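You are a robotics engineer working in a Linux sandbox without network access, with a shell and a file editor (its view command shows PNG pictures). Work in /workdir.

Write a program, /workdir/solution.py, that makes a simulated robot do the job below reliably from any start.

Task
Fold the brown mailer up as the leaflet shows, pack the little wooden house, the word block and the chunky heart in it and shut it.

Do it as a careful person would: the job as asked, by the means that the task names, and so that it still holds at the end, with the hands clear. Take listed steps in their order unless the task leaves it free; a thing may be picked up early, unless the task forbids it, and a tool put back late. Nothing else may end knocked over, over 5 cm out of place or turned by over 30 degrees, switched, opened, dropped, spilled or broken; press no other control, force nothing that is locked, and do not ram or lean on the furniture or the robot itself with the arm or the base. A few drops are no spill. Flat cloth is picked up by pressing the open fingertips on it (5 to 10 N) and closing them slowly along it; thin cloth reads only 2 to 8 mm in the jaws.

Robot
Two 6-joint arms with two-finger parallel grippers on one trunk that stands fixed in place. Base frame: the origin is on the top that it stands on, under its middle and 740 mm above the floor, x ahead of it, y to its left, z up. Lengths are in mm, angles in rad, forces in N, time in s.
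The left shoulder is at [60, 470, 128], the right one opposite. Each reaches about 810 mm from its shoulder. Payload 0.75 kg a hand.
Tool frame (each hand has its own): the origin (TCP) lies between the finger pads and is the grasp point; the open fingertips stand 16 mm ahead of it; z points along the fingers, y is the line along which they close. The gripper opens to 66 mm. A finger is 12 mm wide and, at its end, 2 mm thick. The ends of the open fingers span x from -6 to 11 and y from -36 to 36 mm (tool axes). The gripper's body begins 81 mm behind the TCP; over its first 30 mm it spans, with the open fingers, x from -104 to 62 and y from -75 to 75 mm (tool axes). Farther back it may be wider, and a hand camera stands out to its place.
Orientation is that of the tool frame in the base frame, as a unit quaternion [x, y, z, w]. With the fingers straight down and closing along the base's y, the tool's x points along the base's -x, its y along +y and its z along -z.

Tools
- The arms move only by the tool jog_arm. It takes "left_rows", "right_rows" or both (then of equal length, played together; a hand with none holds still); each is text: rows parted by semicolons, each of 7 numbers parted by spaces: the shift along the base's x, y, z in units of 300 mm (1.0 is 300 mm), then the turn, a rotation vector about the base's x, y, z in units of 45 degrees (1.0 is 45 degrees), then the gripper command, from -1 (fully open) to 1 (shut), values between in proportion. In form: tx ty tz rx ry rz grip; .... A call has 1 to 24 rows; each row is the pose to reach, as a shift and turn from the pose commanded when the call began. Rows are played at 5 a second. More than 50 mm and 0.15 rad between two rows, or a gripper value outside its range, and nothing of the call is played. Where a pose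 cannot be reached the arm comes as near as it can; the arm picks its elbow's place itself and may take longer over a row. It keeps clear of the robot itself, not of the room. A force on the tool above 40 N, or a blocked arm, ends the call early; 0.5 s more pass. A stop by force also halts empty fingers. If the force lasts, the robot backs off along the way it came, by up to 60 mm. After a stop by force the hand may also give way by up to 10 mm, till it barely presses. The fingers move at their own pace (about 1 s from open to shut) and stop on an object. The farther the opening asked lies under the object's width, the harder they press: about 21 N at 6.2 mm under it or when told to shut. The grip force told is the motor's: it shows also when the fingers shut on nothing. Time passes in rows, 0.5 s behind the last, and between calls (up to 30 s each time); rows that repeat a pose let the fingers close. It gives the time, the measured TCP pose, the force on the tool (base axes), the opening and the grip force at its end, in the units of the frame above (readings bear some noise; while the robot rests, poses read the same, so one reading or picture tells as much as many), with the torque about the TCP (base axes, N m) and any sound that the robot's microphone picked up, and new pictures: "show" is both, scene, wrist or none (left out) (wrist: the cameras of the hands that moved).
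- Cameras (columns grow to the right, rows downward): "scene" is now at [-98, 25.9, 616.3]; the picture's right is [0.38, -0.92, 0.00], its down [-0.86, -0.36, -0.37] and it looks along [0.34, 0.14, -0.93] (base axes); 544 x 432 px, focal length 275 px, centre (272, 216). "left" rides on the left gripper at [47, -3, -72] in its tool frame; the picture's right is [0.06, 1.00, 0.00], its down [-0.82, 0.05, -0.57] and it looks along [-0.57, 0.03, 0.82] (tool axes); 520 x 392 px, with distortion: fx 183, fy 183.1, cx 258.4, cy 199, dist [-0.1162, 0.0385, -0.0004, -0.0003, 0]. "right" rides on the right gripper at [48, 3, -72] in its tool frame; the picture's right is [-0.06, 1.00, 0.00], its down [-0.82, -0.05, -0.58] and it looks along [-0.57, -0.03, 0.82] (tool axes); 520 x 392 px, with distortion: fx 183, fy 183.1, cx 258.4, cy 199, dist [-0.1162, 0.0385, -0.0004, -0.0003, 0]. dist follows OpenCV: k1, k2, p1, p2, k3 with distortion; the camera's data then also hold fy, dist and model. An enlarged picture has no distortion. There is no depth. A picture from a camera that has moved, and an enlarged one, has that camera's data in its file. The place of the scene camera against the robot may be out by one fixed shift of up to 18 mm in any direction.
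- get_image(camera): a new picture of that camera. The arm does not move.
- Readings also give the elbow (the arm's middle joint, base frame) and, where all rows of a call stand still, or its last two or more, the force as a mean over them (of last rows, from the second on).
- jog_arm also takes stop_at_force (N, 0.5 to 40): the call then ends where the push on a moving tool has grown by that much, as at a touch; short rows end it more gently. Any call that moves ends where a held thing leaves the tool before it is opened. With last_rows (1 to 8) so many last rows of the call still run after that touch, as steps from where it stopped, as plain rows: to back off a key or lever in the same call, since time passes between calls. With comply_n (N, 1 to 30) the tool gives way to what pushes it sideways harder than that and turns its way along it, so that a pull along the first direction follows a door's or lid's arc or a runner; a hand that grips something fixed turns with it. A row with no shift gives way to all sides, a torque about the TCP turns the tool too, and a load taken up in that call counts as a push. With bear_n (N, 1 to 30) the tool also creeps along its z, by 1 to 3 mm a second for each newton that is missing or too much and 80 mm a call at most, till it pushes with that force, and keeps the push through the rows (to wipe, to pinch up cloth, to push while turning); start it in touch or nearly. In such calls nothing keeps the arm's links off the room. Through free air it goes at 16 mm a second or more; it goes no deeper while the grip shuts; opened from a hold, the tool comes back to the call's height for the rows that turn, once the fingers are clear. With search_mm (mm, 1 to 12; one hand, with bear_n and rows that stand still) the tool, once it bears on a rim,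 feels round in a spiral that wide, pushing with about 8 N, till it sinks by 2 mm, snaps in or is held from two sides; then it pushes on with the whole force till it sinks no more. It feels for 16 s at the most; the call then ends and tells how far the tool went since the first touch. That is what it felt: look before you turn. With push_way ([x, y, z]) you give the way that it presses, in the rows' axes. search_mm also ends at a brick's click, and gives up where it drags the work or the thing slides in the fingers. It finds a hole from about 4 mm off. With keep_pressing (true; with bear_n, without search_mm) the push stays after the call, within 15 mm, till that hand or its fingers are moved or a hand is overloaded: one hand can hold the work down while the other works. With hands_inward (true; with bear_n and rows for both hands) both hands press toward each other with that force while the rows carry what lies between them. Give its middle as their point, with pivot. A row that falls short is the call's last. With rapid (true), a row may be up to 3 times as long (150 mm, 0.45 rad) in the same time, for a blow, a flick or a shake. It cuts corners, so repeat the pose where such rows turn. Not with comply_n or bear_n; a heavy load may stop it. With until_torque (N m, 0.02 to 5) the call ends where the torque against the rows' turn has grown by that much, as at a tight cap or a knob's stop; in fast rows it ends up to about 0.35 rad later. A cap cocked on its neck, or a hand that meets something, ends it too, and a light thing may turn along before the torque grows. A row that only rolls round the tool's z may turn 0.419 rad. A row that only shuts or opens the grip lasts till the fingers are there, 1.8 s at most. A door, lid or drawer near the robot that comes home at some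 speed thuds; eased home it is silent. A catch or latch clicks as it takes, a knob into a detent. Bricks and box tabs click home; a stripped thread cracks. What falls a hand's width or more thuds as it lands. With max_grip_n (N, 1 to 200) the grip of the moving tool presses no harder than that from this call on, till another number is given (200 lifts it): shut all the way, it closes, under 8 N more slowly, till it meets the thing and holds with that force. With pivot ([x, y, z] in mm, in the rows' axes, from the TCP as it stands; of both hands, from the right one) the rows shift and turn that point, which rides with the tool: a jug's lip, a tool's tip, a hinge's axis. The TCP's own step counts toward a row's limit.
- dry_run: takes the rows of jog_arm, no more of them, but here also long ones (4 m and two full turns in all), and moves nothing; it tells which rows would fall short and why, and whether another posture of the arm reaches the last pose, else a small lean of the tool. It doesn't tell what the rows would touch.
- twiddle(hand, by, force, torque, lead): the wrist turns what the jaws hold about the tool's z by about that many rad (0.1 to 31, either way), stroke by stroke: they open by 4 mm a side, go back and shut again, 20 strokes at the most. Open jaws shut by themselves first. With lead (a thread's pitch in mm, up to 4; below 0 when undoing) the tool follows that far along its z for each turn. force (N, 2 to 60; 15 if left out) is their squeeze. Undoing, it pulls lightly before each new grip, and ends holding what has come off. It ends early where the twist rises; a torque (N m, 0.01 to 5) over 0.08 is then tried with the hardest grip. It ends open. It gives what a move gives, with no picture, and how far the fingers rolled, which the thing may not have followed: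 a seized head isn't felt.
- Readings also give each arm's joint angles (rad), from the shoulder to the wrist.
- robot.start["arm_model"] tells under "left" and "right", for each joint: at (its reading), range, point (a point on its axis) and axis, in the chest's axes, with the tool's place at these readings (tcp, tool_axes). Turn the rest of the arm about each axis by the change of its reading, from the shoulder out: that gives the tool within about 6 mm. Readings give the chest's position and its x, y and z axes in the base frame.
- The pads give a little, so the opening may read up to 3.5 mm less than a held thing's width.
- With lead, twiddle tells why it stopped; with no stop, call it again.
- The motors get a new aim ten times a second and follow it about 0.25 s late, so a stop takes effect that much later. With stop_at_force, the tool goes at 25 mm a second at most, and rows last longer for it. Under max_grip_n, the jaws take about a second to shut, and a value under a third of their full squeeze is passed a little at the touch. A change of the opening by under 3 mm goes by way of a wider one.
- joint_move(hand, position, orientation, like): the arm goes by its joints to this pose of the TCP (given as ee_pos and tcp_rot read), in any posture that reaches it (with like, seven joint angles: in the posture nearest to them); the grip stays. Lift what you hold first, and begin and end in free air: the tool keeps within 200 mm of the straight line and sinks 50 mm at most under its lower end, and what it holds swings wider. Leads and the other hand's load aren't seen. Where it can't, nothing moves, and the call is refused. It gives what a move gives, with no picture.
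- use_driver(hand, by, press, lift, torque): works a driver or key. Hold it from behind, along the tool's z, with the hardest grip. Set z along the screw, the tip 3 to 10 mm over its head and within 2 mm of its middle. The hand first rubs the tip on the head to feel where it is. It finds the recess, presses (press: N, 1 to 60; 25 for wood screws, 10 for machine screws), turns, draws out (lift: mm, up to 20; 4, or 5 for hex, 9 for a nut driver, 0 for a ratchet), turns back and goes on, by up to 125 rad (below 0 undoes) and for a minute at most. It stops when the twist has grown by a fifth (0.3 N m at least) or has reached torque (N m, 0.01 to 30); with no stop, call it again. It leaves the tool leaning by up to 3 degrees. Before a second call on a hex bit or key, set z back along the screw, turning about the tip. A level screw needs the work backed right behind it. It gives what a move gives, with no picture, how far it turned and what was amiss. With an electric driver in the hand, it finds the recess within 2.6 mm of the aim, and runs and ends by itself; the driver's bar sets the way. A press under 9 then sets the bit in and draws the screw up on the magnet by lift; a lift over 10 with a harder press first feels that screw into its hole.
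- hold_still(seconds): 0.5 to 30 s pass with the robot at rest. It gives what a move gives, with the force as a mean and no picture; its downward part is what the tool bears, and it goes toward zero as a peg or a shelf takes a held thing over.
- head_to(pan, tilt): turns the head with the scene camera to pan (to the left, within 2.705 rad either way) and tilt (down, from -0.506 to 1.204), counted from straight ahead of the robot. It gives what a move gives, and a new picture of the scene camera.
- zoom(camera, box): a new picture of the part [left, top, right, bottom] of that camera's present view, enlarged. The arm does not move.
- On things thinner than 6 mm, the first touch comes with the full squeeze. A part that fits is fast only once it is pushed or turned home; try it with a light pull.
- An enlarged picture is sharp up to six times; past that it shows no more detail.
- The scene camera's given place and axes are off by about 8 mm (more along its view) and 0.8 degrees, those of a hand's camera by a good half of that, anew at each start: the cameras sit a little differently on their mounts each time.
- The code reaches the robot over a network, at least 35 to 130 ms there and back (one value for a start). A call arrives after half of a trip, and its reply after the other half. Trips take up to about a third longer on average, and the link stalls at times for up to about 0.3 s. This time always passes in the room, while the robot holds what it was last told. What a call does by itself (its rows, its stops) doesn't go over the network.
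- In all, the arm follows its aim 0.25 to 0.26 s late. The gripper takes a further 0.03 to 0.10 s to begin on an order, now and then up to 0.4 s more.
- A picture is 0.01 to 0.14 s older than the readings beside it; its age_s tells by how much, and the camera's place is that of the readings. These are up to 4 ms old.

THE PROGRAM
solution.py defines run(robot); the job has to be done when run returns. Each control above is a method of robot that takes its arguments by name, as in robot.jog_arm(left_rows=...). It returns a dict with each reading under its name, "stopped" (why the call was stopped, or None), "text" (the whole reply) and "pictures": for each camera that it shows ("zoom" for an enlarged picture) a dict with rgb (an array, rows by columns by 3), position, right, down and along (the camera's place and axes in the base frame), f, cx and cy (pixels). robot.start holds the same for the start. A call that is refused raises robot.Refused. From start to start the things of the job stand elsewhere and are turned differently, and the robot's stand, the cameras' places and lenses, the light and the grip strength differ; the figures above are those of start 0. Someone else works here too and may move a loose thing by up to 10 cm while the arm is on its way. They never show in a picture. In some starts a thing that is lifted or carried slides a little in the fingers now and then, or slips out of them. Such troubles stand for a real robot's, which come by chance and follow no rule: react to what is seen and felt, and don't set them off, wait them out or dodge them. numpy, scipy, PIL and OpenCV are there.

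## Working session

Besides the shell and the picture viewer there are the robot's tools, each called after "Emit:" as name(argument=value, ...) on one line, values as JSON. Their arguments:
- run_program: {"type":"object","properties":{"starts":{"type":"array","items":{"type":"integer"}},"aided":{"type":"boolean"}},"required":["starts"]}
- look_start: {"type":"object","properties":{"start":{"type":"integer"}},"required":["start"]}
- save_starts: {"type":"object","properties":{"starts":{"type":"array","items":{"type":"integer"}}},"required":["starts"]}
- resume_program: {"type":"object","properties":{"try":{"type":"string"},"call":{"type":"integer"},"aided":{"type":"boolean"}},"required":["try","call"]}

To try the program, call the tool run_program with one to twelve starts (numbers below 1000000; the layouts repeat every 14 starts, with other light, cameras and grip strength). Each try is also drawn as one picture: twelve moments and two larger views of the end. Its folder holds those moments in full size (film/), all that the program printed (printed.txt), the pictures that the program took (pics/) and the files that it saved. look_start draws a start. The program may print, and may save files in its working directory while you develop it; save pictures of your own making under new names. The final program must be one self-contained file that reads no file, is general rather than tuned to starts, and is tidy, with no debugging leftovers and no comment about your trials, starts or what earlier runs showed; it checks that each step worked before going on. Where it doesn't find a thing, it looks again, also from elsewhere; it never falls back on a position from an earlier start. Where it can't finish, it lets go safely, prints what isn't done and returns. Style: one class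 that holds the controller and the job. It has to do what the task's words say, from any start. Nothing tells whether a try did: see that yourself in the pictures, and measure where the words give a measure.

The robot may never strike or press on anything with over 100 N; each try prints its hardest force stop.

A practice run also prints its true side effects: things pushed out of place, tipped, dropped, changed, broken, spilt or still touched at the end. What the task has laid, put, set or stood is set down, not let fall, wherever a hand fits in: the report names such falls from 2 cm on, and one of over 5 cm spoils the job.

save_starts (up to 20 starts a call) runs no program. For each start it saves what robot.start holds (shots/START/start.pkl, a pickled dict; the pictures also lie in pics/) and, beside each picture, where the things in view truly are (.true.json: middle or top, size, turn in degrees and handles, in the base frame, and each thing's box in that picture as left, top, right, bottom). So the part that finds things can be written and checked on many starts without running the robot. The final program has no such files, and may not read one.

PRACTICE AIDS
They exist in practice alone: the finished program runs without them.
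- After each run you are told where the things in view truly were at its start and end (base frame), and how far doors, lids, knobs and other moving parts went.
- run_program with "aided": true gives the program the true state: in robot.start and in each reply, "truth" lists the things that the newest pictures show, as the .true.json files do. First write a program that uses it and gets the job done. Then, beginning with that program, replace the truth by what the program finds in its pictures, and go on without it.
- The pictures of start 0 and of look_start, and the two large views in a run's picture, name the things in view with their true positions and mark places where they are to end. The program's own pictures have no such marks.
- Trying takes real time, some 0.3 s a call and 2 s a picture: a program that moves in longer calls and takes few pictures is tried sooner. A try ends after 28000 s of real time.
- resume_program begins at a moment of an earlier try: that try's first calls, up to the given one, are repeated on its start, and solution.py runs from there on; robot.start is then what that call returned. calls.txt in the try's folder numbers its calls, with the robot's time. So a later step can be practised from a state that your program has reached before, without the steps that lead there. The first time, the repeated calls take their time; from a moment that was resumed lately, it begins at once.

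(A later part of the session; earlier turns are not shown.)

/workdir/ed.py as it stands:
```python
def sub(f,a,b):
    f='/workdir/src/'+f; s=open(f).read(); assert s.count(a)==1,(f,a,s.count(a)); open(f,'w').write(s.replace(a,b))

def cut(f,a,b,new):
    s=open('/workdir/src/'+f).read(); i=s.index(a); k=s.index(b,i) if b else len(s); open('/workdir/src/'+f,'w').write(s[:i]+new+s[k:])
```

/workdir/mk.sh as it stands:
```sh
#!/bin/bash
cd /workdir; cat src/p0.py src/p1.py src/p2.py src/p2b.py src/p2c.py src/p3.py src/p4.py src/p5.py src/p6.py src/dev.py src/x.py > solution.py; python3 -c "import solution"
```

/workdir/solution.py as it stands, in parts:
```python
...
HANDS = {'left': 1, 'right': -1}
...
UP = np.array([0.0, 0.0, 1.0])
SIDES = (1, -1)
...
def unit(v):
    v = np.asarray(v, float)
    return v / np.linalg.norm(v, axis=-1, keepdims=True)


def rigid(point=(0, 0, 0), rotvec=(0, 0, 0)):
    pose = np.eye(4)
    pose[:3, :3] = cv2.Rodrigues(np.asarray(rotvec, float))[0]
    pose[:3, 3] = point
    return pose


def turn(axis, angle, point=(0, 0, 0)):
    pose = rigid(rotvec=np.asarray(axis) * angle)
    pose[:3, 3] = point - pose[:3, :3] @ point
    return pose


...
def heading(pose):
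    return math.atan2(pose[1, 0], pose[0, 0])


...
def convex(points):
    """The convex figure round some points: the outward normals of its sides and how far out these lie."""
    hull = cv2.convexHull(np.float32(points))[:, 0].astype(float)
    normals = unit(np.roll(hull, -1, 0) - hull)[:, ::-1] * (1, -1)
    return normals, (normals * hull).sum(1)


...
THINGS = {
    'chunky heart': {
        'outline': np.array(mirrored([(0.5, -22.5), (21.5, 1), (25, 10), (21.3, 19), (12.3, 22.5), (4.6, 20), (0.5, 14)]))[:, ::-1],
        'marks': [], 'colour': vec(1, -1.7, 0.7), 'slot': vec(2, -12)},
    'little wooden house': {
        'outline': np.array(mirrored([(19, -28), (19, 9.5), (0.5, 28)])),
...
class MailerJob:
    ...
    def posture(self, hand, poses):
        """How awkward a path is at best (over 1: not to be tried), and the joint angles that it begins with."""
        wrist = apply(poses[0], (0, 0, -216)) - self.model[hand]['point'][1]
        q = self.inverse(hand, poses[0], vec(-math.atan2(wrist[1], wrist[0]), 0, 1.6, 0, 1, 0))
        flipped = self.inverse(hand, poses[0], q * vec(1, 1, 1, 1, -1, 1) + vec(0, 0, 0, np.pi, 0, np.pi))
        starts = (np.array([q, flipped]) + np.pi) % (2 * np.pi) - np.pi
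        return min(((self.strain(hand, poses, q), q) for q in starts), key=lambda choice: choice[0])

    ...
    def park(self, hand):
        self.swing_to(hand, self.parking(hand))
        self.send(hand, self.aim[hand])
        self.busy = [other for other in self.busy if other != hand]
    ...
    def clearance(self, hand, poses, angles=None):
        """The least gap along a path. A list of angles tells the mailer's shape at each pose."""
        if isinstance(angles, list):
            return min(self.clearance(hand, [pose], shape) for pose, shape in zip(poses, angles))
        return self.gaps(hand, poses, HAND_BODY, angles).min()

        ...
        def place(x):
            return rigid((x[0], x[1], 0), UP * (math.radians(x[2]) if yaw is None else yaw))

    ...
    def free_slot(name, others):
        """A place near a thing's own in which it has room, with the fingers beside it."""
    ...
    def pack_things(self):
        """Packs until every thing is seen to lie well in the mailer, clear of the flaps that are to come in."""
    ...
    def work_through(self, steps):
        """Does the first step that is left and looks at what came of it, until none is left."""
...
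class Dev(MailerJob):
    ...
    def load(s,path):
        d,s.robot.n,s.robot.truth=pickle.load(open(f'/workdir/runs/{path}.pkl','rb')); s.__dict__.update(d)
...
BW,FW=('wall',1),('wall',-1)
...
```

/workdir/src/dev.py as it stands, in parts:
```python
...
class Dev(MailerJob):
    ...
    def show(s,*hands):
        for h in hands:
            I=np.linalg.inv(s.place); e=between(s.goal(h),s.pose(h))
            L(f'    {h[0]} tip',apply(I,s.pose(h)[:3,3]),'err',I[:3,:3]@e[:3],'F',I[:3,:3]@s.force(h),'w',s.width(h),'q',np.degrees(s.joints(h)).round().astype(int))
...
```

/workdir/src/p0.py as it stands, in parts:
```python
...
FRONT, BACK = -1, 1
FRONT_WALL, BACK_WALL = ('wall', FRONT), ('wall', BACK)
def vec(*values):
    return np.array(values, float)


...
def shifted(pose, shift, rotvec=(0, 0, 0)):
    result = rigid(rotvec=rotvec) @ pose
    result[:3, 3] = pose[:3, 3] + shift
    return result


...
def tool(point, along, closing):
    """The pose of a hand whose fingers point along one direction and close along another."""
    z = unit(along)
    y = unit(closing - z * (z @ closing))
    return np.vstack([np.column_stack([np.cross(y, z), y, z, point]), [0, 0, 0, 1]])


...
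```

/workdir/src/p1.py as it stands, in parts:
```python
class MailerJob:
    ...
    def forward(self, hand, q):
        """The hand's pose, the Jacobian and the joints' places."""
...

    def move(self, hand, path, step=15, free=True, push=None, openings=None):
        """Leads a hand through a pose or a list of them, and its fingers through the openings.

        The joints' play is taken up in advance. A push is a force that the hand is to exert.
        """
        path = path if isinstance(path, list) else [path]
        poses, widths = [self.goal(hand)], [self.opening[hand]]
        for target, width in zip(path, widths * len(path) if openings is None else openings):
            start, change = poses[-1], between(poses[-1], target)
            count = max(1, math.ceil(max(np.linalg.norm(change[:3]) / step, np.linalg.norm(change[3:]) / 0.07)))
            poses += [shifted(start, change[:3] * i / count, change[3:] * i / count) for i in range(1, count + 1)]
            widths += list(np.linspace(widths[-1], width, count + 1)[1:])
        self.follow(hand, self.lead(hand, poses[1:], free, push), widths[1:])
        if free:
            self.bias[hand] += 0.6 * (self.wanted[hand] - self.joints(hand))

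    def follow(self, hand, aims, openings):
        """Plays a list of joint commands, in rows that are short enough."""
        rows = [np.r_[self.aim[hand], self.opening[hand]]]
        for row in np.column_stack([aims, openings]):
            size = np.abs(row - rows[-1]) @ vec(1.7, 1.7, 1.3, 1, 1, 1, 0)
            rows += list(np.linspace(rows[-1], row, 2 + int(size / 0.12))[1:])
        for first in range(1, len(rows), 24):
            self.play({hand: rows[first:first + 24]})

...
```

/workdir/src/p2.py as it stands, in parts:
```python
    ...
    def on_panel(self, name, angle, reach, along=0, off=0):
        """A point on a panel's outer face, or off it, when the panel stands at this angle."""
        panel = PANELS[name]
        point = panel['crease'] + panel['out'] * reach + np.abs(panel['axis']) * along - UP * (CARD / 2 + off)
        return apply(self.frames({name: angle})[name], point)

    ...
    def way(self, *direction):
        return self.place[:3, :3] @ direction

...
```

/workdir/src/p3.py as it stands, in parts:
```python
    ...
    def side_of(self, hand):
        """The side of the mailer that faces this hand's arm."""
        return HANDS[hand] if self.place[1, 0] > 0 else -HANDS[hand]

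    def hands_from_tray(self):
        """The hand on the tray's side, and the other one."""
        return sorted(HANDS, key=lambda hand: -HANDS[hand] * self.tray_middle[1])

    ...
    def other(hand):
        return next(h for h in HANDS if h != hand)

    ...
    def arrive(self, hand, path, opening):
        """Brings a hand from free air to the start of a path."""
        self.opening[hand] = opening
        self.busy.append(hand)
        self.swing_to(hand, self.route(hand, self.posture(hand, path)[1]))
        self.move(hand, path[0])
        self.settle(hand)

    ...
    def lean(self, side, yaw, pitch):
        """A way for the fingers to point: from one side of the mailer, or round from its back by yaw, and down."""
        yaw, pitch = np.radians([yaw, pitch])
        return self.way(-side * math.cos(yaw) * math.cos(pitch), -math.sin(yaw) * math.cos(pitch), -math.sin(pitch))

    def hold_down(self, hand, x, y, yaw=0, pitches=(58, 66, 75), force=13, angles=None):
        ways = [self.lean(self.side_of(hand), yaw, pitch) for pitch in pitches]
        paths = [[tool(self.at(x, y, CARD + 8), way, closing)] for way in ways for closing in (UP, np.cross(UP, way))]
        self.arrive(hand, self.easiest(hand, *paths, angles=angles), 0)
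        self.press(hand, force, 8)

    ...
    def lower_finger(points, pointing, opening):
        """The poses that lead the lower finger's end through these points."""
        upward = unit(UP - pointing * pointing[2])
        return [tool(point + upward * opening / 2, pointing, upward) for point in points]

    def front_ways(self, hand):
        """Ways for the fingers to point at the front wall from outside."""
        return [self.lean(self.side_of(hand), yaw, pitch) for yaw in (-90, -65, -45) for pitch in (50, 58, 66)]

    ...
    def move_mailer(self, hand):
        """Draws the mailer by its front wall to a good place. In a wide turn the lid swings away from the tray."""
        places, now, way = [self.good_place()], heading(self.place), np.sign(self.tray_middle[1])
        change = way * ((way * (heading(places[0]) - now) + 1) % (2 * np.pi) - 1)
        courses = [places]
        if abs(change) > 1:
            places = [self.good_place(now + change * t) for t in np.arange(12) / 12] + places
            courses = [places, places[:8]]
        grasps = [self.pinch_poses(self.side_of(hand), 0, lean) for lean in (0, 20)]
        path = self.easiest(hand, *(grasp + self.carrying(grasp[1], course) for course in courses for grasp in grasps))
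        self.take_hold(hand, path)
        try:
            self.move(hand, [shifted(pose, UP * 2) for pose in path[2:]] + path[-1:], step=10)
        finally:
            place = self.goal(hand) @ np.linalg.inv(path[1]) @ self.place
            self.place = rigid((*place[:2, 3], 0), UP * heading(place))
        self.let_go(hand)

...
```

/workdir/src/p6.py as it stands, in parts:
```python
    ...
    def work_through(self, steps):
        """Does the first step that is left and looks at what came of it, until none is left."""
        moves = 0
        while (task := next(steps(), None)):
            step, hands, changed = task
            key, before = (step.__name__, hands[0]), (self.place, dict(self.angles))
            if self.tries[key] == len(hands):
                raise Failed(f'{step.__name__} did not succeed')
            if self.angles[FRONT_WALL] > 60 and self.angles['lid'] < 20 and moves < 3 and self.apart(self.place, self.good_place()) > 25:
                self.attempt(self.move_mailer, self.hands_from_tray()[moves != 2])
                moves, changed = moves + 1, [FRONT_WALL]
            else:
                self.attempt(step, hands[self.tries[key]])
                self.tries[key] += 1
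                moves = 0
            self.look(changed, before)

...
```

```bash
cd /workdir && cat > kin.py <<'E'
"""Offline reach / clearance tester: runs the whole job without the robot. kin.py LAYOUT..."""
import pickle, json, sys, numpy as np, solution as S
from solution import *
class R:
    start=pickle.load(open('/workdir/shots/2/start.pkl','rb'))
    class Refused(Exception): pass
EDGE={0:320,1:385,2:360,3:295,4:375,5:370,6:335,7:275,8:300,9:385,10:-80,11:340,12:280,13:290}
class K(MailerJob):
    loud=False
    def __init__(s,lay=2):
        s.q=None; super().__init__(R); s.q=1
        d=json.load(open(f'/workdir/shots/{lay}/pics/000_scene.true.json')); d=d if isinstance(d,list) else d['things']; T={t['name']:t for t in d}
        m=T['brown mailer']; s.place=rigid((*m['centre'][:2],0),UP*np.radians(m['yaw']))
        s.things={k:rigid((*T[k]['centre'][:2],21),UP*np.radians(T[k]['yaw']+(0 if k[0]=='l' else 90))) for k in THINGS}
        s.tray_middle=s.things['little wooden house'][:3,3].copy(); a=unit(s.things['word block'][:2,3]-s.things['chunky heart'][:2,3]); b=a[::-1]*(1,-1)
        s.tray=convex([s.tray_middle[:2]+a*130*i+b*75*k for i in SIDES for k in SIDES]); e=EDGE[lay]
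        s.void=convex([(e,-2000),(e,2000),(np.sign(e)*2000,0)]); s.leaflet=np.linalg.inv(s.place@rigid((0,270,0))); s.inside={}
        for h in HANDS: s.park(h)
    def joints(s,h): return s.wanted[h] if s.q else super().joints(h)
    def play(s,aims):
        for h,p in aims.items(): s.aim[h]=p[-1][:6]; s.opening[h]=p[-1][6]
    def swing_to(s,h,q): s.aim[h]=s.wanted[h]=q; s.check(h)
    def send(s,h,q): pass
    def check(s,h):
        l=s.model[h]['range']; q=s.wanted[h]
        if np.minimum(q-l[:,0],l[:,1]-q).min()<0.05: print(f' !limit {h[0]}',np.degrees(q).round().astype(int).tolist(),end='')
    def move(s,h,*a,**k): super().move(h,*a,**k); s.check(h)
    def dwell(s,*a): pass
    def look(s,*a):
        if s.angles[BW]==78: s.angles[BW]=84
    def width(s,h): return getattr(s,'w',0)
    def hand_shot(s,h): pass
    def corrected(s,c): pass
    def find_thing(s,n): s.w=2*THINGS[n]['outline'][:,0].max(); return s.things[n]
    def locate(s,c,n,*a,held=False): return None if held else s.things[n]
    def contents(s): return dict(s.inside)
    def pack(s,n,o): super().pack(n,o); s.inside[n]=THINGS[n]['outline']+s.free_slot(n,o)
    def easiest(s,hand,*paths,**k):
        try: p=super().easiest(hand,*paths,**k)
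        except Failed:
            print(' UNREACH',hand[0],[(round(float(min(9,s.posture(hand,[x@turn(UP,h) for x in p])[0])),1),round(s.clearance(hand,[x@turn(UP,h) for x in p],k.get('angles')))) for p in paths for h in (0,np.pi)],end=''); raise
        a,b=s.posture(hand,p)[0],s.clearance(hand,p,k.get('angles'))
        if a>0.8 or b<6 or s.loud: print(f' [{s.now} {hand[0]} {a:.1f}/{b:.0f}]',end='')
        return p
    def attempt(s,step,*a):
        s.now=step.__name__+':'+a[0][0]
        try: step(*a)
        except Failed as e:
            print(' FAILED',s.now,end='')
            for h in HANDS: s.park(h)
        if step.__name__=='move_mailer': print(f' ->({s.place[0,3]:.0f},{s.place[1,3]:.0f},{np.degrees(heading(s.place)):.0f})',end='')
if __name__=='__main__':
    for lay in map(int,sys.argv[1:]):
        j=K(lay); print(lay,':',end='')
        try: j.work_through(j.box_steps); j.pack_things(); j.work_through(j.lid_steps)
        except Failed as e: print(' GAVE UP',e,end='')
        print(flush=True)
E
(time timeout 570 python3 kin.py 2 0 6 12 > k1.txt 2>&1 &) ; time timeout 570 python3 kin.py 13 7 11 10 > k2.txt 2>&1; sleep 5; cat k1.txt k2.txt
```

```text
2 : ->(214,-33,-91) [fold_back_ear:l l 0.5/3] [fold_back_ear:r r 0.7/3] [raise_side:l r 1.0/37]
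0 : ->(215,-20,-90) [fold_back_ear:l l 0.6/3] [fold_back_ear:r r 0.7/3] [raise_side:l r 0.9/37]
6 : ->(215,-20,-90) [fold_back_ear:l l 0.6/3] [fold_back_ear:r r 0.7/3] [raise_side:l r 0.9/37]
13 : ->(209,-60,-107) [fold_back_ear:r r 0.9/3] UNREACH r [(4.5, 48), (9.0, 26), (9.0, 34), (9.0, 31)] FAILED move_mailer:r ->(209,-60,-107) UNREACH r [(4.5, 48), (9.0, 26), (9.0, 34), (9.0, 31)] FAILED move_mailer:r ->(209,-60,-107) ->(215,-20,-90)
7 : ->(173,-20,-171) ->(178,6,-124) ->(200,-30,-91) [fold_back_ear:l l 0.5/3] [fold_back_ear:r r 0.7/3]
11 : ->(223,-75,-94) [fold_back_ear:l l 0.4/3] [fold_back_ear:r r 0.8/3] [raise_side:l r 1.5/28] UNREACH r [(3.9, 31), (9.0, 25), (2.8, 34), (9.0, 31)] FAILED move_mailer:r ->(223,-75,-94) UNREACH r [(3.9, 31), (9.0, 25), (2.8, 34), (9.0, 31)] FAILED move_mailer:r ->(223,-75,-94) ->(215,-20,-90) [pack:c l 0.9/-8]
10 : ->(149,53,-131) UNREACH l [(0.2, -36), (0.3, -46)] FAILED raise_back:l UNREACH l [(0.2, -36), (0.3, -46)] FAILED raise_back:l UNREACH r [(9.0, 27), (9.0, -5)] FAILED raise_back:r UNREACH l [(0.2, -36), (0.3, -46)] FAILED raise_back:l UNREACH r [(9.0, 27), (9.0, -5)] FAILED raise_back:r GAVE UP raise_back did not succeed
real	0m42.516s
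user	0m40.013s
sys	0m0.162s
```

```bash
cd /workdir && cat k1.txt | tail -5; cat > e_.py <<'E'
from ed import sub,cut
sub('p3.py',"courses = [places, places[:8]]","courses = [places, places[:8]] if abs(change) > 2.4 else [places]")
sub('p6.py',"self.hands_from_tray()[moves != 2]","self.hands_from_tray()[moves != 1]")
E
python3 e_.py; ./mk.sh
```

```text
2 : ->(214,-33,-91) [fold_back_ear:l l 0.5/3] [fold_back_ear:r r 0.7/3] [raise_side:l r 1.0/37]
0 : ->(215,-20,-90) [fold_back_ear:l l 0.6/3] [fold_back_ear:r r 0.7/3] [raise_side:l r 0.9/37]
6 : ->(215,-20,-90) [fold_back_ear:l l 0.6/3] [fold_back_ear:r r 0.7/3] [raise_side:l r 0.9/37]
12 : ->(205,-64,-90) [fold_back_ear:l l 0.5/3] [fold_back_ear:r r 0.7/3] [raise_side:l r 1.1/37] [move_mailer:r r 1.5/34] ->(205,-20,-90) UNREACH l [(2.7, 13), (2.7, 4), (9.0, 13), (9.0, 4), (9.0, 13), (0.8, 4), (2.9, 13), (9.0, 4)] FAILED pack:w UNREACH l [(2.7, 13), (2.7, 4), (9.0, 13), (9.0, 4), (9.0, 13), (0.8, 4), (2.9, 13), (9.0, 4)] FAILED pack:w UNREACH l [(2.7, 13), (2.7, 4), (9.0, 13), (9.0, 4), (9.0, 13), (0.8, 4), (2.9, 13), (9.0, 4)] FAILED pack:w UNREACH l [(2.7, 13), (2.7, 4), (9.0, 13), (9.0, 4), (9.0, 13), (0.8, 4), (2.9, 13), (9.0, 4)] FAILED pack:w UNREACH l [(2.7, 13), (2.7, 4), (9.0, 13), (9.0, 4), (9.0, 13), (0.8, 4), (2.9, 13), (9.0, 4)] FAILED pack:w UNREACH l [(2.7, 13), (2.7, 4), (9.0, 13), (9.0, 4), (9.0, 13), (0.8, 4), (2.9, 13), (9.0, 4)] FAILED pack:w GAVE UP the word block could not be packed
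```

Emit:
run_program(starts=[0,4], aided=true)

```text
start 0: the program ran to its end; ended at 1934 s after 659 calls; force stops 0; side effects: none; picture: runs/055_start0/film.png
truly, at the start (base frame, mm): brown mailer middle [147.0, -43.0, 2.0], turned 81.0 degrees; little wooden house middle [105.0, 301.0, 13.0], turned 0.0 degrees; brown mailer inside top [143.0, -43.0, 3.0], turned 81.0 degrees; word block middle [185.0, 310.0, 13.0], turned -89.0 degrees; chunky heart middle [25.0, 293.0, 13.0], turned -76.0 degrees; order tray middle [105.0, 301.0, 8.0], turned -84.0 degrees; brown mailer left front ear middle [208.0, -165.0, 2.0], turned to -0.0 degrees (shut 90.0, open 0.0); brown mailer left inner wall middle [118.0, -224.0, 2.0], turned to 0.0 degrees (shut 90.0, open 0.0); brown mailer left wall top middle [123.0, -193.0, 2.0], turned to 0.0 degrees (shut 90.0, open 0.0)
truly, at the end (base frame, mm): brown mailer middle [233.0, -17.0, 2.0], turned -89.0 degrees; little wooden house middle [105.0, 301.0, 13.0], turned 0.0 degrees; brown mailer inside top [237.0, -17.0, 3.0], turned -89.0 degrees; word block middle [185.0, 310.0, 13.0], turned -89.0 degrees; chunky heart middle [25.0, 293.0, 13.0], turned -76.0 degrees; brown mailer right inner wall middle [235.0, -200.0, 3.0], turned to 0.4 degrees (shut 90.0, open 0.0); brown mailer right lid wing middle [304.0, -116.0, 109.0], turned to -1.7 degrees (shut 90.0, open 0.0); order tray middle [105.0, 301.0, 8.0], turned -84.0 degrees; brown mailer right wall top middle [235.0, -169.0, 2.0], turned to 0.7 degrees (shut 90.0, open 0.0); brown mailer left lid wing middle [303.0, 84.0, 108.0], turned to -5.4 degrees (shut 90.0, open 0.0); brown mailer left wall top middle [231.0, 108.0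, 50.0], turned to 46.4 degrees (shut 90.0, open 0.0); brown mailer right outer wall middle [235.0, -137.0, 2.0], turned to 0.2 degrees (shut 90.0, open 0.0); brown mailer right back ear middle [268.0, -106.0, 32.0], turned to 86.1 degrees (shut 90.0, open 0.0); brown mailer right front ear middle [201.0, -110.0, 31.0], turned to 76.6 degrees (shut 90.0, open 0.0); brown mailer left inner wall middle [232.0, 80.0, 59.0], turned to 68.9 degrees (shut 90.0, open 0.0); brown mailer left outer wall middle [231.0, 91.0, 24.0], turned to 52.7 degrees (shut 90.0, open 0.0)
truly, parts that move: brown mailer left front ear turns from 90 (shut) to 0 (open) degrees: -0 at the start, -11.7 to 143.7 on the way, 85.1 at the end; brown mailer left inner wall turns from 90 (shut) to 0 (open) degrees: 0 at the start, 0 to 119.9 on the way, 68.9 at the end; brown mailer left wall top turns from 90 (shut) to 0 (open) degrees: 0 at the start, -0.1 to 82.1 on the way, 46.4 at the end; brown mailer right inner wall turns from 90 (shut) to 0 (open) degrees: 0 at the start, -0.1 to 0.7 on the way, 0.4 at the end; brown mailer right wall top turns from 90 (shut) to 0 (open) degrees: 0 at the start, 0 to 1.1 on the way, 0.7 at the end; brown mailer right outer wall turns from 90 (shut) to 0 (open) degrees: -0 at the start, -0 to 3.9 on the way, 0.2 at the end; brown mailer right front ear turns from 90 (shut) to 0 (open) degrees: -0 at the start, -11.7 to 145.2 on the way, 76.6 at the end; brown mailer right back ear turns from 90 (shut) to 0 (open) degrees: 0 at the start, -14.6 to 146.2 on the way, 86.1 at the end
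lock_side broke off: stopped in row 4 (left hand): the arm was blocked; the commanded pose is now the measured one
Stopped, as lock_side did not succeed. Not done: fold the box, pack the things, shut the lid.

start 4: the program ran to its end; ended at 1753 s after 607 calls; force stops 0; side effects: none; picture: runs/055_start4/film.png
truly, at the start (base frame, mm): brown mailer middle [210.0, -47.0, 2.0], turned 83.0 degrees; little wooden house middle [73.0, 295.0, 13.0], turned -14.0 degrees; brown mailer inside top [206.0, -47.0, 3.0], turned 83.0 degrees; word block middle [153.0, 283.0, 13.0], turned -103.0 degrees; chunky heart middle [-7.0, 306.0, 13.0], turned -90.0 degrees; order tray middle [73.0, 295.0, 8.0], turned -98.0 degrees; brown mailer left inner wall middle [189.0, -228.0, 2.0], turned to 0.0 degrees (shut 90.0, open 0.0); brown mailer left front ear middle [276.0, -166.0, 2.0], turned to -0.0 degrees (shut 90.0, open 0.0); brown mailer left wall top middle [192.0, -197.0, 2.0], turned to 0.0 degrees (shut 90.0, open 0.0); brown mailer right inner wall middle [232.0, 134.0, 2.0], turned to 0.0 degrees (shut 90.0, open 0.0); brown mailer left outer wall middle [196.0, -166.0, 2.0], turned to -0.0 degrees (shut 90.0, open 0.0); brown mailer right wall top middle [228.0, 103.0, 2.0], turned to 0.0 degrees (shut 90.0, open 0.0); brown mailer right outer wall middle [224.0, 72.0, 2.0], turned to -0.0 degrees (shut 90.0, open 0.0)
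truly, at the end (base frame, mm): brown mailer middle [228.0, -12.0, 2.0], turned -85.0 degrees; little wooden house middle [73.0, 295.0, 13.0], turned -14.0 degrees; brown mailer inside top [232.0, -12.0, 3.0], turned -85.0 degrees; word block middle [153.0, 283.0, 13.0], turned -103.0 degrees; chunky heart middle [-7.0, 306.0, 13.0], turned -90.0 degrees; brown mailer right inner wall middle [243.0, -194.0, 4.0], turned to 0.6 degrees (shut 90.0, open 0.0); brown mailer right lid wing middle [308.0, -106.0, 108.0], turned to 0.6 degrees (shut 90.0, open 0.0); brown mailer left lid wing middle [293.0, 94.0, 108.0], turned to -4.7 degrees (shut 90.0, open 0.0); order tray middle [73.0, 295.0, 8.0], turned -98.0 degrees; brown mailer right wall top middle [241.0, -163.0, 2.0], turned to 0.7 degrees (shut 90.0, open 0.0); brown mailer left wall top middle [218.0, 113.0, 50.0], turned to 41.5 degrees (shut 90.0, open 0.0); brown mailer right outer wall middle [238.0, -131.0, 2.0], turned to 0.8 degrees (shut 90.0, open 0.0); brown mailer left inner wall middle [220.0, 86.0, 60.0], turned to 72.8 degrees (shut 90.0, open 0.0); brown mailer right back ear middle [270.0, -98.0, 32.0], turned to 84.6 degrees (shut 90.0, open 0.0); brown mailer right front ear middle [202.0, -103.0, 32.0], turned to 86.2 degrees (shut 90.0, open 0.0); brown mailer left outer wall middle [219.0, 96.0, 24.0], turned to 52.3 degrees (shut 90.0, open 0.0)
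truly, parts that move: brown mailer left inner wall turns from 90 (shut) to 0 (open) degrees: 0 at the start, 0 to 123 on the way, 72.8 at the end; brown mailer left front ear turns from 90 (shut) to 0 (open) degrees: -0 at the start, -7 to 144.5 on the way, 85.5 at the end; brown mailer left wall top turns from 90 (shut) to 0 (open) degrees: 0 at the start, -0.1 to 74.5 on the way, 41.5 at the end; brown mailer right inner wall turns from 90 (shut) to 0 (open) degrees: 0 at the start, 0 to 1 on the way, 0.6 at the end; brown mailer left outer wall turns from 90 (shut) to 0 (open) degrees: -0 at the start, -0.1 to 92.9 on the way, 52.3 at the end; brown mailer right wall top turns from 90 (shut) to 0 (open) degrees: 0 at the start, 0 to 1.4 on the way, 0.7 at the end; brown mailer right outer wall turns from 90 (shut) to 0 (open) degrees: -0 at the start, -0 to 4 on the way, 0.8 at the end; brown mailer right front ear turns from 90 (shut) to 0 (open) degrees: -0 at the start, -7 to 147 on the way, 86.2 at the end
lock_side broke off: stopped in row 3 (left hand): the arm was blocked (hand on the other arm); the commanded pose is now the measured one
Stopped, as lock_side did not succeed. Not done: fold the box, pack the things, shut the lid.
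```

```bash
cd /workdir; cat runs/055_start0/log.txt | cut -c1-190; echo; cat runs/055_start4/log.txt | cut -c1-190 | tail -42
```

```text
adjust 15 0.46
gauge [-4.   0.3  0. ] 0.0
scoop_front right #70 t=174 real=97
   #86 dwell: moved [3.6 5.4] -0.7 FW=4
  #96 SEEN 0.95 2s [140. -38.] 80 FW=4 lid=4 | ERR [-0. -0.] -0 
scoop_front right #96 t=249 real=153
   #110 dwell: moved [ 2.1 -2.8] -0.2 tilt3 BW=3 FW=42
  #120 SEEN 0.97 2s [149. -33.] 80 FW=20 | ERR [-1. -0.] -0 
bend_front right #120 t=317 real=209
   #134 dwell: moved [1.7 0.5] 0.0 FW=140 e+f=-12 e-f=-12
  #147 SEEN 0.93 2s [149. -31.] 80 FW=83 | ERR [ 0. -0.] 0 
move_mailer right #147 t=407 real=281
  #169 SEEN 0.96 2s [217. -20.] -91 FW=81 lid=-1 | ERR [-0.  0.] -0 
raise_back right #169 t=472 real=324
   #198 dwell: moved [-8.9 -6.3] -0.1 BW=98 e+b=10 w+=-14
  #212 SEEN 0.91 3s [211. -11.] -91 BW=52 e+b=7 e-b=3 w+=5 w-=3 | ERR [0. 0.] 0 w+=5
bend_back right #212 t=610 real=435
   #230 dwell: moved [ 0.5 -3. ] -1.7 BW=140 e+b=-9 e-b=-8 w-=-4
  #246 SEEN 0.94 8s [191. -14.] -82 BW=82 e+b=-1 e-b=-0 w+=0 w-=-2 | ERR [1. 0.] -0 
move_mailer right #246 t=723 real=534
  #259 SEEN 0.93 2s [215. -20.] -90 BW=79 FW=79 | ERR [-0.  0.] 0 
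bend_back right #259 t=759 real=555
   #276 dwell: moved [ 0.9 -4.6] -2.1 BW=143 FW=80 e+b=-15 e-b=-14
  #291 SEEN 0.83 3s [196. -23.] -83 BW=84 e-f=7 | ERR [-0.  0.] -0 
move_mailer right #291 t=867 real=638
  #304 SEEN 0.95 2s [216. -20.] -90 FW=78 e-f=-1 | ERR [-0.  0.] 0 
fold_back_ear left #304 t=899 real=658
   tight left 0.6/1
   #324 dwell: moved [3.1 0.6] -1.2 BW=85 FW=79 e-b=137
  #339 SEEN 0.94 2s [213. -23.] -90 e-b=81 | ERR [0. 0.] 0 
fold_back_ear right #339 t=1017 real=749
   tight right 0.7/1
   #358 dwell: moved [-0.9 -1.9] -0.2 BW=83 FW=79 e+b=146 e-b=81
  #373 SEEN 0.93 2s [211. -23.] -90 e+b=87 | ERR [ 0. -0.] 0 
fold_front_ear left #373 t=1136 real=843
   #387 dwell: moved [0.6 1.8] -0.8 BW=83 e-b=81 e-f=144
  #399 SEEN 0.93 2s [214. -23.] -91 FW=82 e-f=85 | ERR [1. 0.] 0 
fold_front_ear right #399 t=1212 real=904
   #414 dwell: moved [-1.9  1.7] 0.8 BW=82 e+f=145 e-b=81 e-f=85
  #426 SEEN 0.91 2s [216. -22.] -90 e+f=87 | ERR [ 1. -1.] 0 
raise_side left #426 t=1286 real=961
   tight right 1.2/17
   #448 dwell: moved [1.3 0.1] -0.2 BW=80 FW=80 e-b=102 e-f=103 i-=10 o-=92 t-=69
  #463 SEEN 0.90 2s [216. -25.] -90 BW=80 FW=79 i-=15 o-=53 t-=25 | ERR [-0. -0.] -0  t-:40
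lock_side left #463 t=1387 real=1041
   tight left 0.6/5
   >> 485 stopped in row 1 (left hand): the held thing left the tool; the commanded pose is now the measured one
   >> 494 stopped in row 4 (left hand): the arm was blocked; the commanded pose is now the measured one
   FAILED 494 stopped in row 4 (left hand): the arm was blocked; the commanded pose is now the measured one
   #495 failed: moved [-3.4  5.4] -0.3 tilt5 BW=80 e-b=81 e-f=85 i-=64 o-=53 t-=47
    r tip [ 40.2 -47.3  40.6] err [0. 0. 0.] F [ 1.2  0.4 -2.8] w 2.1 q [ 72   7 118  11  33 -23]
    l tip [-101.    14.4  105.9] err [0. 0. 0.] F [-4.1  1.7  4.4] w 26.0 q [ 83  16  97 -35  70 -82]
  #507 SEEN 0.81 2s [222. -18.] -91 FW=87 e-f=90 i-=63 o-=51 t-=51 | ERR [ 1. -0.] -0  t-:47
lock_side left #507 t=1499 real=1137
   >> 526 stopped in row 3 (left hand): the held thing left the tool; the commanded pose is now the measured one
  #544 SEEN 0.92 2s [224. -17.] -91 FW=82 o-=51 t-=55 | ERR [ 0. -0.] -0  t-:46
lock_side left #544 t=1607 real=1223
   >> 565 stopped in row 3 (left hand): the held thing left the tool; the commanded pose is now the measured one
   >> 567 stopped in row 3 (left hand): the held thing left the tool; the commanded pose is now the measured one
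  #585 SEEN 0.82 2s [227. -17.] -91 FW=89 i-=67 o-=52 t-=51 | ERR [ 0. -0.] 0  t-:46
lock_side left #585 t=1717 real=1310
  #620 SEEN 0.88 2s [226. -18.] -90 FW=82 i-=63 o-=52 t-=55 | ERR [ 0. -0.] -0 e+f=10 t-:46
lock_side left #620 t=1824 real=1394
  #659 SEEN 0.81 2s [229. -17.] -89 FW=96 i-=71 o-=52 t-=48 | ERR [ 0. -1.] 0 e+f=9 t-:46
end #659 t=1934 real=1485

  #236 SEEN 0.95 2s [213. -44.] -88 FW=77 | ERR [-0. -0.] -0 
fold_back_ear left #236 t=692 real=510
   tight left 0.5/1
   #256 dwell: moved [ 3.2 -0.6] -1.0 BW=85 FW=78 e-b=138
  #272 SEEN 0.94 2s [210. -48.] -88 e-b=82 | ERR [0. 0.] 1 
fold_back_ear right #272 t=814 real=602
   tight right 0.7/0
   #292 dwell: moved [-1.9 -3.4] 0.2 BW=84 FW=78 e+b=144 e-b=82
  #309 SEEN 0.95 2s [206. -45.] -88 e+b=85 | ERR [-0.  1.] 0 
fold_front_ear left #309 t=934 real=704
   tight left 0.4/2
   #325 dwell: moved [-0.4  2. ] -0.4 BW=81 FW=84 e-b=81 e-f=144
  #337 SEEN 0.95 2s [209. -44.] -88 FW=81 e-f=86 | ERR [0. 0.] -0 
fold_front_ear right #337 t=1011 real=764
   #351 dwell: moved [-1.9  2. ] 0.5 BW=80 e+f=147 e-b=81 e-f=86
  #363 SEEN 0.92 2s [211. -42.] -88 e+f=88 | ERR [0. 1.] 1 
raise_side left #363 t=1087 real=826
   #386 dwell: moved [ 0.4 -2. ] 0.1 BW=78 e-b=102 e-f=106 i-=10 o-=93 t-=64
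  #401 SEEN 0.91 3s [209. -43.] -87 i-=13 o-=54 t-=24 | ERR [0. 1.] -0  t-:36
move_mailer right #401 t=1190 real=914
  #414 SEEN 0.92 2s [217. -20.] -90 FW=79 i-=11 t-=27 | ERR [-0. -0.] 0 
lock_side left #414 t=1221 real=932
   tight left 0.6/3
   >> 432 stopped in row 3 (left hand): the held thing left the tool; the commanded pose is now the measured one
   >> 434 stopped in row 3 (left hand): the held thing left the tool; the commanded pose is now the measured one
   >> 443 stopped in row 3 (left hand): the arm was blocked (hand on the other arm); the commanded pose is now the measured one
   FAILED 443 stopped in row 3 (left hand): the arm was blocked (hand on the other arm); the commanded pose is now
   #444 failed: moved [-6.8  5.6] -0.5 tilt8 e-b=82 e-f=86 i-=71 t-=42
    r tip [ 39.2 -47.2  45.1] err [0. 0. 0.] F [ 2.7 -0.5  0.3] w 1.7 q [ 72   8 117  11  32 -24]
    l tip [-98.3  11.8  96.5] err [0. 0. 0.] F [-4.1  3.7  2.4] w 26.3 q [ 81  15  99 -30  69 -80]
  #456 SEEN 0.83 2s [221. -12.] -90 FW=87 e-f=91 i-=66 o-=51 t-=49 | ERR [ 0. -0.] 0  t-:41
lock_side left #456 t=1328 real=1022
  #493 SEEN 0.86 2s [221. -11.] -89 BW=80 FW=81 i-=51 o-=52 t-=62 | ERR [0. 0.] 0 i-=-22 t-=20 t-:42
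lock_side left #493 t=1436 real=1111
  #529 SEEN 0.83 2s [221. -10.] -87 FW=90 i-=69 o-=52 t-=48 | ERR [0. 0.] 0  t-:42
lock_side left #529 t=1543 real=1197
   >> 550 stopped in row 3 (left hand): the held thing left the tool; the commanded pose is now the measured one
  #568 SEEN 0.83 2s [222. -10.] -87 o-=52 | ERR [-0. -0.] 0  t-:42
lock_side left #568 t=1651 real=1284
   >> 589 stopped in row 3 (left hand): the held thing left the tool; the commanded pose is now the measured one
  #607 SEEN 0.84 2s [221. -12.] -85 o-=52 | ERR [ 0. -0.] -0  t-:42
end #607 t=1753 real=1367
```

```bash
cd /workdir && for d in runs/054_start*; do echo $d $(stat -c %y $d/solution.py | cut -c12-19) $(stat -c %y $d/pics/* | sort | head -1 | cut -c12-19) $(stat -c %y $d/film.png | cut -c12-19); done; sed -n 305,340p runs/055_start0/calls.txt | cut -c1-110; python3 - <<'E'
import re
t=open('/workdir/runs/055_start0/replies.txt').read().split('--- ')[1:]
last=0; import collections; C=collections.Counter(); rows=0
for c in t:
    k=c.split()[1]; m=re.search(r'clock: ([\d.]+)',c)
    if not m: continue
    now=float(m[1]); n=c.split('\n')[0].count(';')+1 if k=='jog_arm' else 0
    if 304<int(c.split()[0])<340: print(c.split()[0],k,n,round(now-last,1),end=' | ')
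    C[k]+=now-last; rows+=n; last=now
print(C,rows)
E
uptime; ps aux --sort=-%cpu | head -5
```

```text
runs/054_start0 02:13:02 00:00:00 00:00:00
runs/054_start1 02:13:02 00:00:00 00:00:00
runs/054_start10 02:12:43 00:00:00 00:00:00
runs/054_start12 02:12:45 00:00:00 00:00:00
runs/054_start3 02:12:44 00:00:00 00:00:00
runs/054_start4 02:13:00 00:00:00 00:00:00
runs/054_start6 02:12:44 00:00:00 00:00:00
runs/054_start7 02:12:58 00:00:00 00:00:00
305 906.1 s jog_arm
306 908.4 s jog_arm
307 910.0 s joint_move
308 915.3 s jog_arm
309 916.3 s jog_arm
310 921.7 s jog_arm
311 924.3 s jog_arm
312 925.1 s jog_arm
313 926.1 s jog_arm
314 927.0 s jog_arm
315 932.7 s jog_arm
316 934.9 s jog_arm
317 938.7 s jog_arm
318 940.9 s jog_arm
319 946.3 s jog_arm
320 951.7 s jog_arm
321 957.1 s jog_arm
322 961.9 s jog_arm
323 970.4 s hold_still
324 970.5 s zoom
325 975.9 s jog_arm
326 981.3 s jog_arm
327 984.8 s jog_arm
328 990.1 s jog_arm
329 990.9 s joint_move
330 992.5 s jog_arm
331 995.5 s jog_arm
332 1000.9 s jog_arm
333 1006.3 s jog_arm
334 1007.3 s jog_arm
335 1008.9 s joint_move
336 1014.3 s jog_arm
337 1016.4 s jog_arm
338 1017.2 s joint_move
339 1017.3 s zoom
340 1024.4 s jog_arm
305 jog_arm 24 7.1 | 306 jog_arm 8 2.3 | 307 joint_move 0 1.6 | 308 jog_arm 24 5.3 | 309 jog_arm 2 1.0 | 310 jog_arm 24 5.4 | 311 jog_arm 10 2.6 | 312 jog_arm 1 0.8 | 313 jog_arm 2 1.0 | 314 jog_arm 2 0.9 | 315 jog_arm 24 5.7 | 316 jog_arm 8 2.2 | 317 jog_arm 16 3.8 | 318 jog_arm 8 2.2 | 319 jog_arm 24 5.4 | 320 jog_arm 24 5.4 | 321 jog_arm 24 5.4 | 322 jog_arm 21 4.8 | 323 hold_still 0 8.5 | 325 jog_arm 24 5.5 | 326 jog_arm 24 5.4 | 327 jog_arm 14 3.5 | 328 jog_arm 24 5.3 | 329 joint_move 0 0.8 | 330 jog_arm 2 1.6 | 331 jog_arm 12 3.0 | 332 jog_arm 24 5.4 | 333 jog_arm 24 5.4 | 334 jog_arm 2 1.0 | 335 joint_move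 0 1.6 | 336 jog_arm 24 5.4 | 337 jog_arm 8 2.1 | 338 joint_move 0 0.8 | Counter({'jog_arm': 1780.7999999999997, 'hold_still': 97.19999999999999, 'joint_move': 53.70000000000023, 'head_to': 2.3000000000000007}) 6918
 03:41:04 up  8:34,  0 users,  load average: 0.00, 0.04, 0.06
USER       PID %CPU %MEM    VSZ   RSS TTY      STAT START   TIME COMMAND
root      6628  0.4  0.0      0     0 ?        I    03:06   0:08 [kdamond.0]
root         1  0.2  0.3  66316 13672 ?        S<Ll Dec22   1:20 /process_api --firecracker-init --addr 0.0.0.0:2024 --max-ws-buffer-size 32768 --block-local-connections --log-vsock-port 5002 --control-vsock-port 5001 --listen-vsock-port 2024 --tcp-readiness-only --auth-required
root      6608  0.0  0.0      0     0 ?        I    03:06   0:00 [kworker/1:0-events]
```

```bash
cd /workdir
cat > e_.py <<'E'
from ed import sub,cut
sub('p1.py',"""            size = np.abs(row - rows[-1]) @ vec(1.7, 1.7, 1.3, 1, 1, 1, 0)
            rows += list(np.linspace(rows[-1], row, 2 + int(size / 0.12))[1:])
""","""            change = (row - rows[-1])[:6]
            rates = np.array([self.forward(hand, q[:6])[1] @ change for q in np.linspace(rows[-1], row, 2 + int(np.abs(change).max() / 0.3))])
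            count = max(np.linalg.norm(rates[:, :3], axis=1).max() / 42, np.linalg.norm(rates[:, 3:], axis=1).max() / 0.135, np.abs(change).max() / 0.14)
            rows += list(np.linspace(rows[-1], row, 2 + int(count))[1:])
""")
sub('p1.py',"def move(self, hand, path, step=15,","def move(self, hand, path, step=20,")
sub('p1.py',"np.linalg.norm(change[3:]) / 0.07)))","np.linalg.norm(change[3:]) / 0.1)))")
E
python3 e_.py
cat > src/x.py <<'E'

def experiment(j):
    self=j
    if abs(j.robot.start['clock']-317)<3:
        j.load('055_start0/ck/120'); hand='right'; opening=36
        side, helper, now = self.side_of(hand), self.other(hand), self.angles[FRONT_WALL]
        places = [(now, 66, 7), (now, 50, 5), *((a, 46, 0) for a in np.linspace(max(now, 40), 146, 8)),(156,46,0),(166,46,0),
                  *((a, 44, 0) for a in (125, 105, 88, 70)), (70, 50, 20)]
        points = [np.maximum(self.on_panel(FRONT_WALL, angle, reach, side * 25, off), (-np.inf, -np.inf, 2.5))
                  for angle, reach, off in places]
        self.hold_down(helper, side * 12, 22, yaw=5)
        path = self.easiest(hand, *(self.lower_finger(points, way, opening) for way in self.front_ways(hand)))
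        self.arrive(hand, path, opening)
        self.move(hand, path[1:10], step=6, free=False); self.dwell(2); self.show(hand)
        self.move(hand, path[10], step=3, free=False); self.dwell(2); self.show(hand)
        self.move(hand, path[11], step=3, free=False); self.dwell(2); self.show(hand)
        self.dwell(); self.show(hand)
        self.move(hand, path[12:], step=10, free=False); self.dwell(2); self.dwell(10); self.dwell(20)
    else:
        j.load('055_start0/ck/304'); hand='right'
        name, side, helper = ('wall', BACK), self.side_of(hand), self.other(hand)
        now, x = self.angles[name], -side * 40
        self.hold_down(helper, -side * 118, -22, pitches=(48, 55), force=16, angles={name: 135})
        paths = []
        for yaw in (50, 42):
            arc = [tool(self.on_panel(name, a, 45, x), self.lean(side, yaw, np.interp(a, (70, 130), (27, 55))), UP)
                   for a in [*np.linspace(max(now, 55), 146, 9),156,166]]
            paths.append([shifted(arc[0], self.way(*shift)) for shift in ((side * 170, 90, 5), (0, 90, 5))] + arc)
        path = self.easiest(hand, *paths, angles={name: 135})
        self.arrive(hand, path, 0)
        self.move(hand, path[1])
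        self.move(hand, path[2:-2], step=6, free=False); self.dwell(2); self.show(hand)
        self.move(hand, path[-2], step=3, free=False); self.dwell(2); self.show(hand)
        self.move(hand, path[-1], step=3, free=False); self.dwell(2); self.show(hand)
        self.dwell(); self.show(hand)
        self.move(hand, path[:2:-1] + path[1::-1], step=10, free=False); self.dwell(2); self.dwell(10); self.dwell(20)
E
./mk.sh
```

```text
(no output)
```

Emit:
resume_program(try="055_start0", call=120, aided=true)

```text
start 0: the program ran to its end; ended at 400 s after 27 calls; force stops 0; side effects: mailer is still touched; picture: runs/056_start0/film.png
truly, at the start (base frame, mm): brown mailer middle [147.0, -43.0, 2.0], turned 81.0 degrees; little wooden house middle [105.0, 301.0, 13.0], turned 0.0 degrees; brown mailer inside top [143.0, -43.0, 3.0], turned 81.0 degrees; word block middle [185.0, 310.0, 13.0], turned -89.0 degrees; chunky heart middle [25.0, 293.0, 13.0], turned -76.0 degrees; order tray middle [105.0, 301.0, 8.0], turned -84.0 degrees; brown mailer left front ear middle [208.0, -165.0, 2.0], turned to -0.0 degrees (shut 90.0, open 0.0); brown mailer left inner wall middle [118.0, -224.0, 2.0], turned to 0.0 degrees (shut 90.0, open 0.0); brown mailer left wall top middle [123.0, -193.0, 2.0], turned to 0.0 degrees (shut 90.0, open 0.0)
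truly, at the end (base frame, mm): brown mailer middle [153.0, -30.0, 2.0], turned 79.0 degrees; little wooden house middle [105.0, 301.0, 13.0], turned 0.0 degrees; brown mailer inside top [149.0, -30.0, 3.0], turned 79.0 degrees; word block middle [185.0, 310.0, 13.0], turned -89.0 degrees; chunky heart middle [25.0, 293.0, 13.0], turned -76.0 degrees; brown mailer front wall middle [202.0, -40.0, 30.0], turned to 93.9 degrees (shut 90.0, open 0.0); brown mailer back wall middle [73.0, -16.0, 2.0], turned to 0.0 degrees (shut 90.0, open 0.0); brown mailer left front ear middle [197.0, -146.0, 30.0], turned to -37.0 degrees (shut 90.0, open 0.0); brown mailer left outer wall middle [131.0, -148.0, 2.0], turned to 0.1 degrees (shut 90.0, open 0.0); brown mailer left back ear middle [54.0, -124.0, 2.0], turned to 0.2 degrees (shut 90.0, open 0.0); brown mailer right outer wall middle [174.0, 87.0, 2.0], turned to 0.1 degrees (shut 90.0, open 0.0); brown mailer right back ear middle [94.0, 93.0, 2.0], turned to 0.1 degrees (shut 90.0, open 0.0); brown mailer lid middle [-5.0, -1.0, 2.0], turned to -0.0 degrees (shut 90.0, open 0.0); brown mailer right front ear middle [235.0, 62.0, 30.0], turned to -37.0 degrees (shut 90.0, open 0.0); brown mailer left wall top middle [125.0, -179.0, 2.0], turned to -0.1 degrees (shut 90.0, open 0.0); brown mailer right wall top middle [180.0, 118.0, 2.0], turned to -0.0 degrees (shut 90.0, open 0.0)
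truly, parts that move: brown mailer left front ear turns from 90 (shut) to 0 (open) degrees: -0 at the start, -67.2 to 0.1 on the way, -37 at the end; brown mailer left inner wall turns from 90 (shut) to 0 (open) degrees: 0 at the start, 0 to 0 on the way, -0 at the end; brown mailer left wall top turns from 90 (shut) to 0 (open) degrees: 0 at the start, -0.1 to 0 on the way, -0.1 at the end; brown mailer right inner wall turns from 90 (shut) to 0 (open) degrees: 0 at the start, -0.1 to 0 on the way, -0.1 at the end; brown mailer right wall top turns from 90 (shut) to 0 (open) degrees: 0 at the start, 0 to 0 on the way, -0 at the end; brown mailer right outer wall turns from 90 (shut) to 0 (open) degrees: -0 at the start, -0 to 0.9 on the way, 0.1 at the end; brown mailer right front ear turns from 90 (shut) to 0 (open) degrees: -0 at the start, -67.2 to -0 on the way, -37 at the end; brown mailer right back ear turns from 90 (shut) to 0 (open) degrees: 0 at the start, 0 to 0.1 on the way, 0.1 at the end
```

Emit:
resume_program(try="055_start0", call=304, aided=true)

```text
start 0: the program ran to its end; ended at 990 s after 30 calls; force stops 0; side effects: mailer left side is still touched; mailer left dust is still touched; picture: runs/057_start0/film.png
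truly, at the start (base frame, mm): brown mailer middle [147.0, -43.0, 2.0], turned 81.0 degrees; little wooden house middle [105.0, 301.0, 13.0], turned 0.0 degrees; brown mailer inside top [143.0, -43.0, 3.0], turned 81.0 degrees; word block middle [185.0, 310.0, 13.0], turned -89.0 degrees; chunky heart middle [25.0, 293.0, 13.0], turned -76.0 degrees; order tray middle [105.0, 301.0, 8.0], turned -84.0 degrees; brown mailer left front ear middle [208.0, -165.0, 2.0], turned to -0.0 degrees (shut 90.0, open 0.0); brown mailer left inner wall middle [118.0, -224.0, 2.0], turned to 0.0 degrees (shut 90.0, open 0.0); brown mailer left wall top middle [123.0, -193.0, 2.0], turned to 0.0 degrees (shut 90.0, open 0.0)
truly, at the end (base frame, mm): brown mailer middle [218.0, -19.0, 2.0], turned -90.0 degrees; little wooden house middle [105.0, 301.0, 13.0], turned 0.0 degrees; brown mailer inside top [222.0, -19.0, 3.0], turned -90.0 degrees; word block middle [185.0, 310.0, 13.0], turned -89.0 degrees; chunky heart middle [25.0, 293.0, 13.0], turned -76.0 degrees; brown mailer left outer wall middle [219.0, 101.0, 1.0], turned to -0.1 degrees (shut 90.0, open 0.0); brown mailer left wall top middle [219.0, 133.0, 2.0], turned to 0.9 degrees (shut 90.0, open 0.0); brown mailer left front ear middle [161.0, 92.0, 28.0], turned to -0.6 degrees (shut 90.0, open 0.0); brown mailer left inner wall middle [219.0, 164.0, 2.0], turned to 0.9 degrees (shut 90.0, open 0.0); brown mailer left back ear middle [262.0, 90.0, 28.0], turned to -16.5 degrees (shut 90.0, open 0.0); brown mailer left lid wing middle [213.0, 81.0, 93.0], turned to -8.0 degrees (shut 90.0, open 0.0); brown mailer right back ear middle [261.0, -128.0, 28.0], turned to -16.5 degrees (shut 90.0, open 0.0);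 brown mailer front wall middle [160.0, -18.0, 29.0], turned to 78.8 degrees (shut 90.0, open 0.0); brown mailer back wall middle [255.0, -19.0, 25.0], turned to 123.8 degrees (shut 90.0, open 0.0); brown mailer lid middle [210.0, -19.0, 91.0], turned to 1.0 degrees (shut 90.0, open 0.0); brown mailer right wall top middle [218.0, -170.0, 2.0], turned to 0.9 degrees (shut 90.0, open 0.0)
truly, parts that move: brown mailer left front ear turns from 90 (shut) to 0 (open) degrees: -0 at the start, -11.7 to 0.1 on the way, -0.6 at the end; brown mailer left inner wall turns from 90 (shut) to 0 (open) degrees: 0 at the start, 0 to 1.2 on the way, 0.9 at the end; brown mailer left wall top turns from 90 (shut) to 0 (open) degrees: 0 at the start, -0.1 to 4.5 on the way, 0.9 at the end; brown mailer right inner wall turns from 90 (shut) to 0 (open) degrees: -0.1 at the start, -0.1 to 0.7 on the way, 0.6 at the end; brown mailer left outer wall turns from 90 (shut) to 0 (open) degrees: 0.4 at the start, -0.1 to 2.7 on the way, -0.1 at the end; brown mailer right wall top turns from 90 (shut) to 0 (open) degrees: -0 at the start, -0 to 1.1 on the way, 0.9 at the end; brown mailer right outer wall turns from 90 (shut) to 0 (open) degrees: 0.4 at the start, -0 to 1.1 on the way, -0 at the end; brown mailer right front ear turns from 90 (shut) to 0 (open) degrees: 0 at the start, -11.7 to 0 on the way, -0.8 at the end
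```

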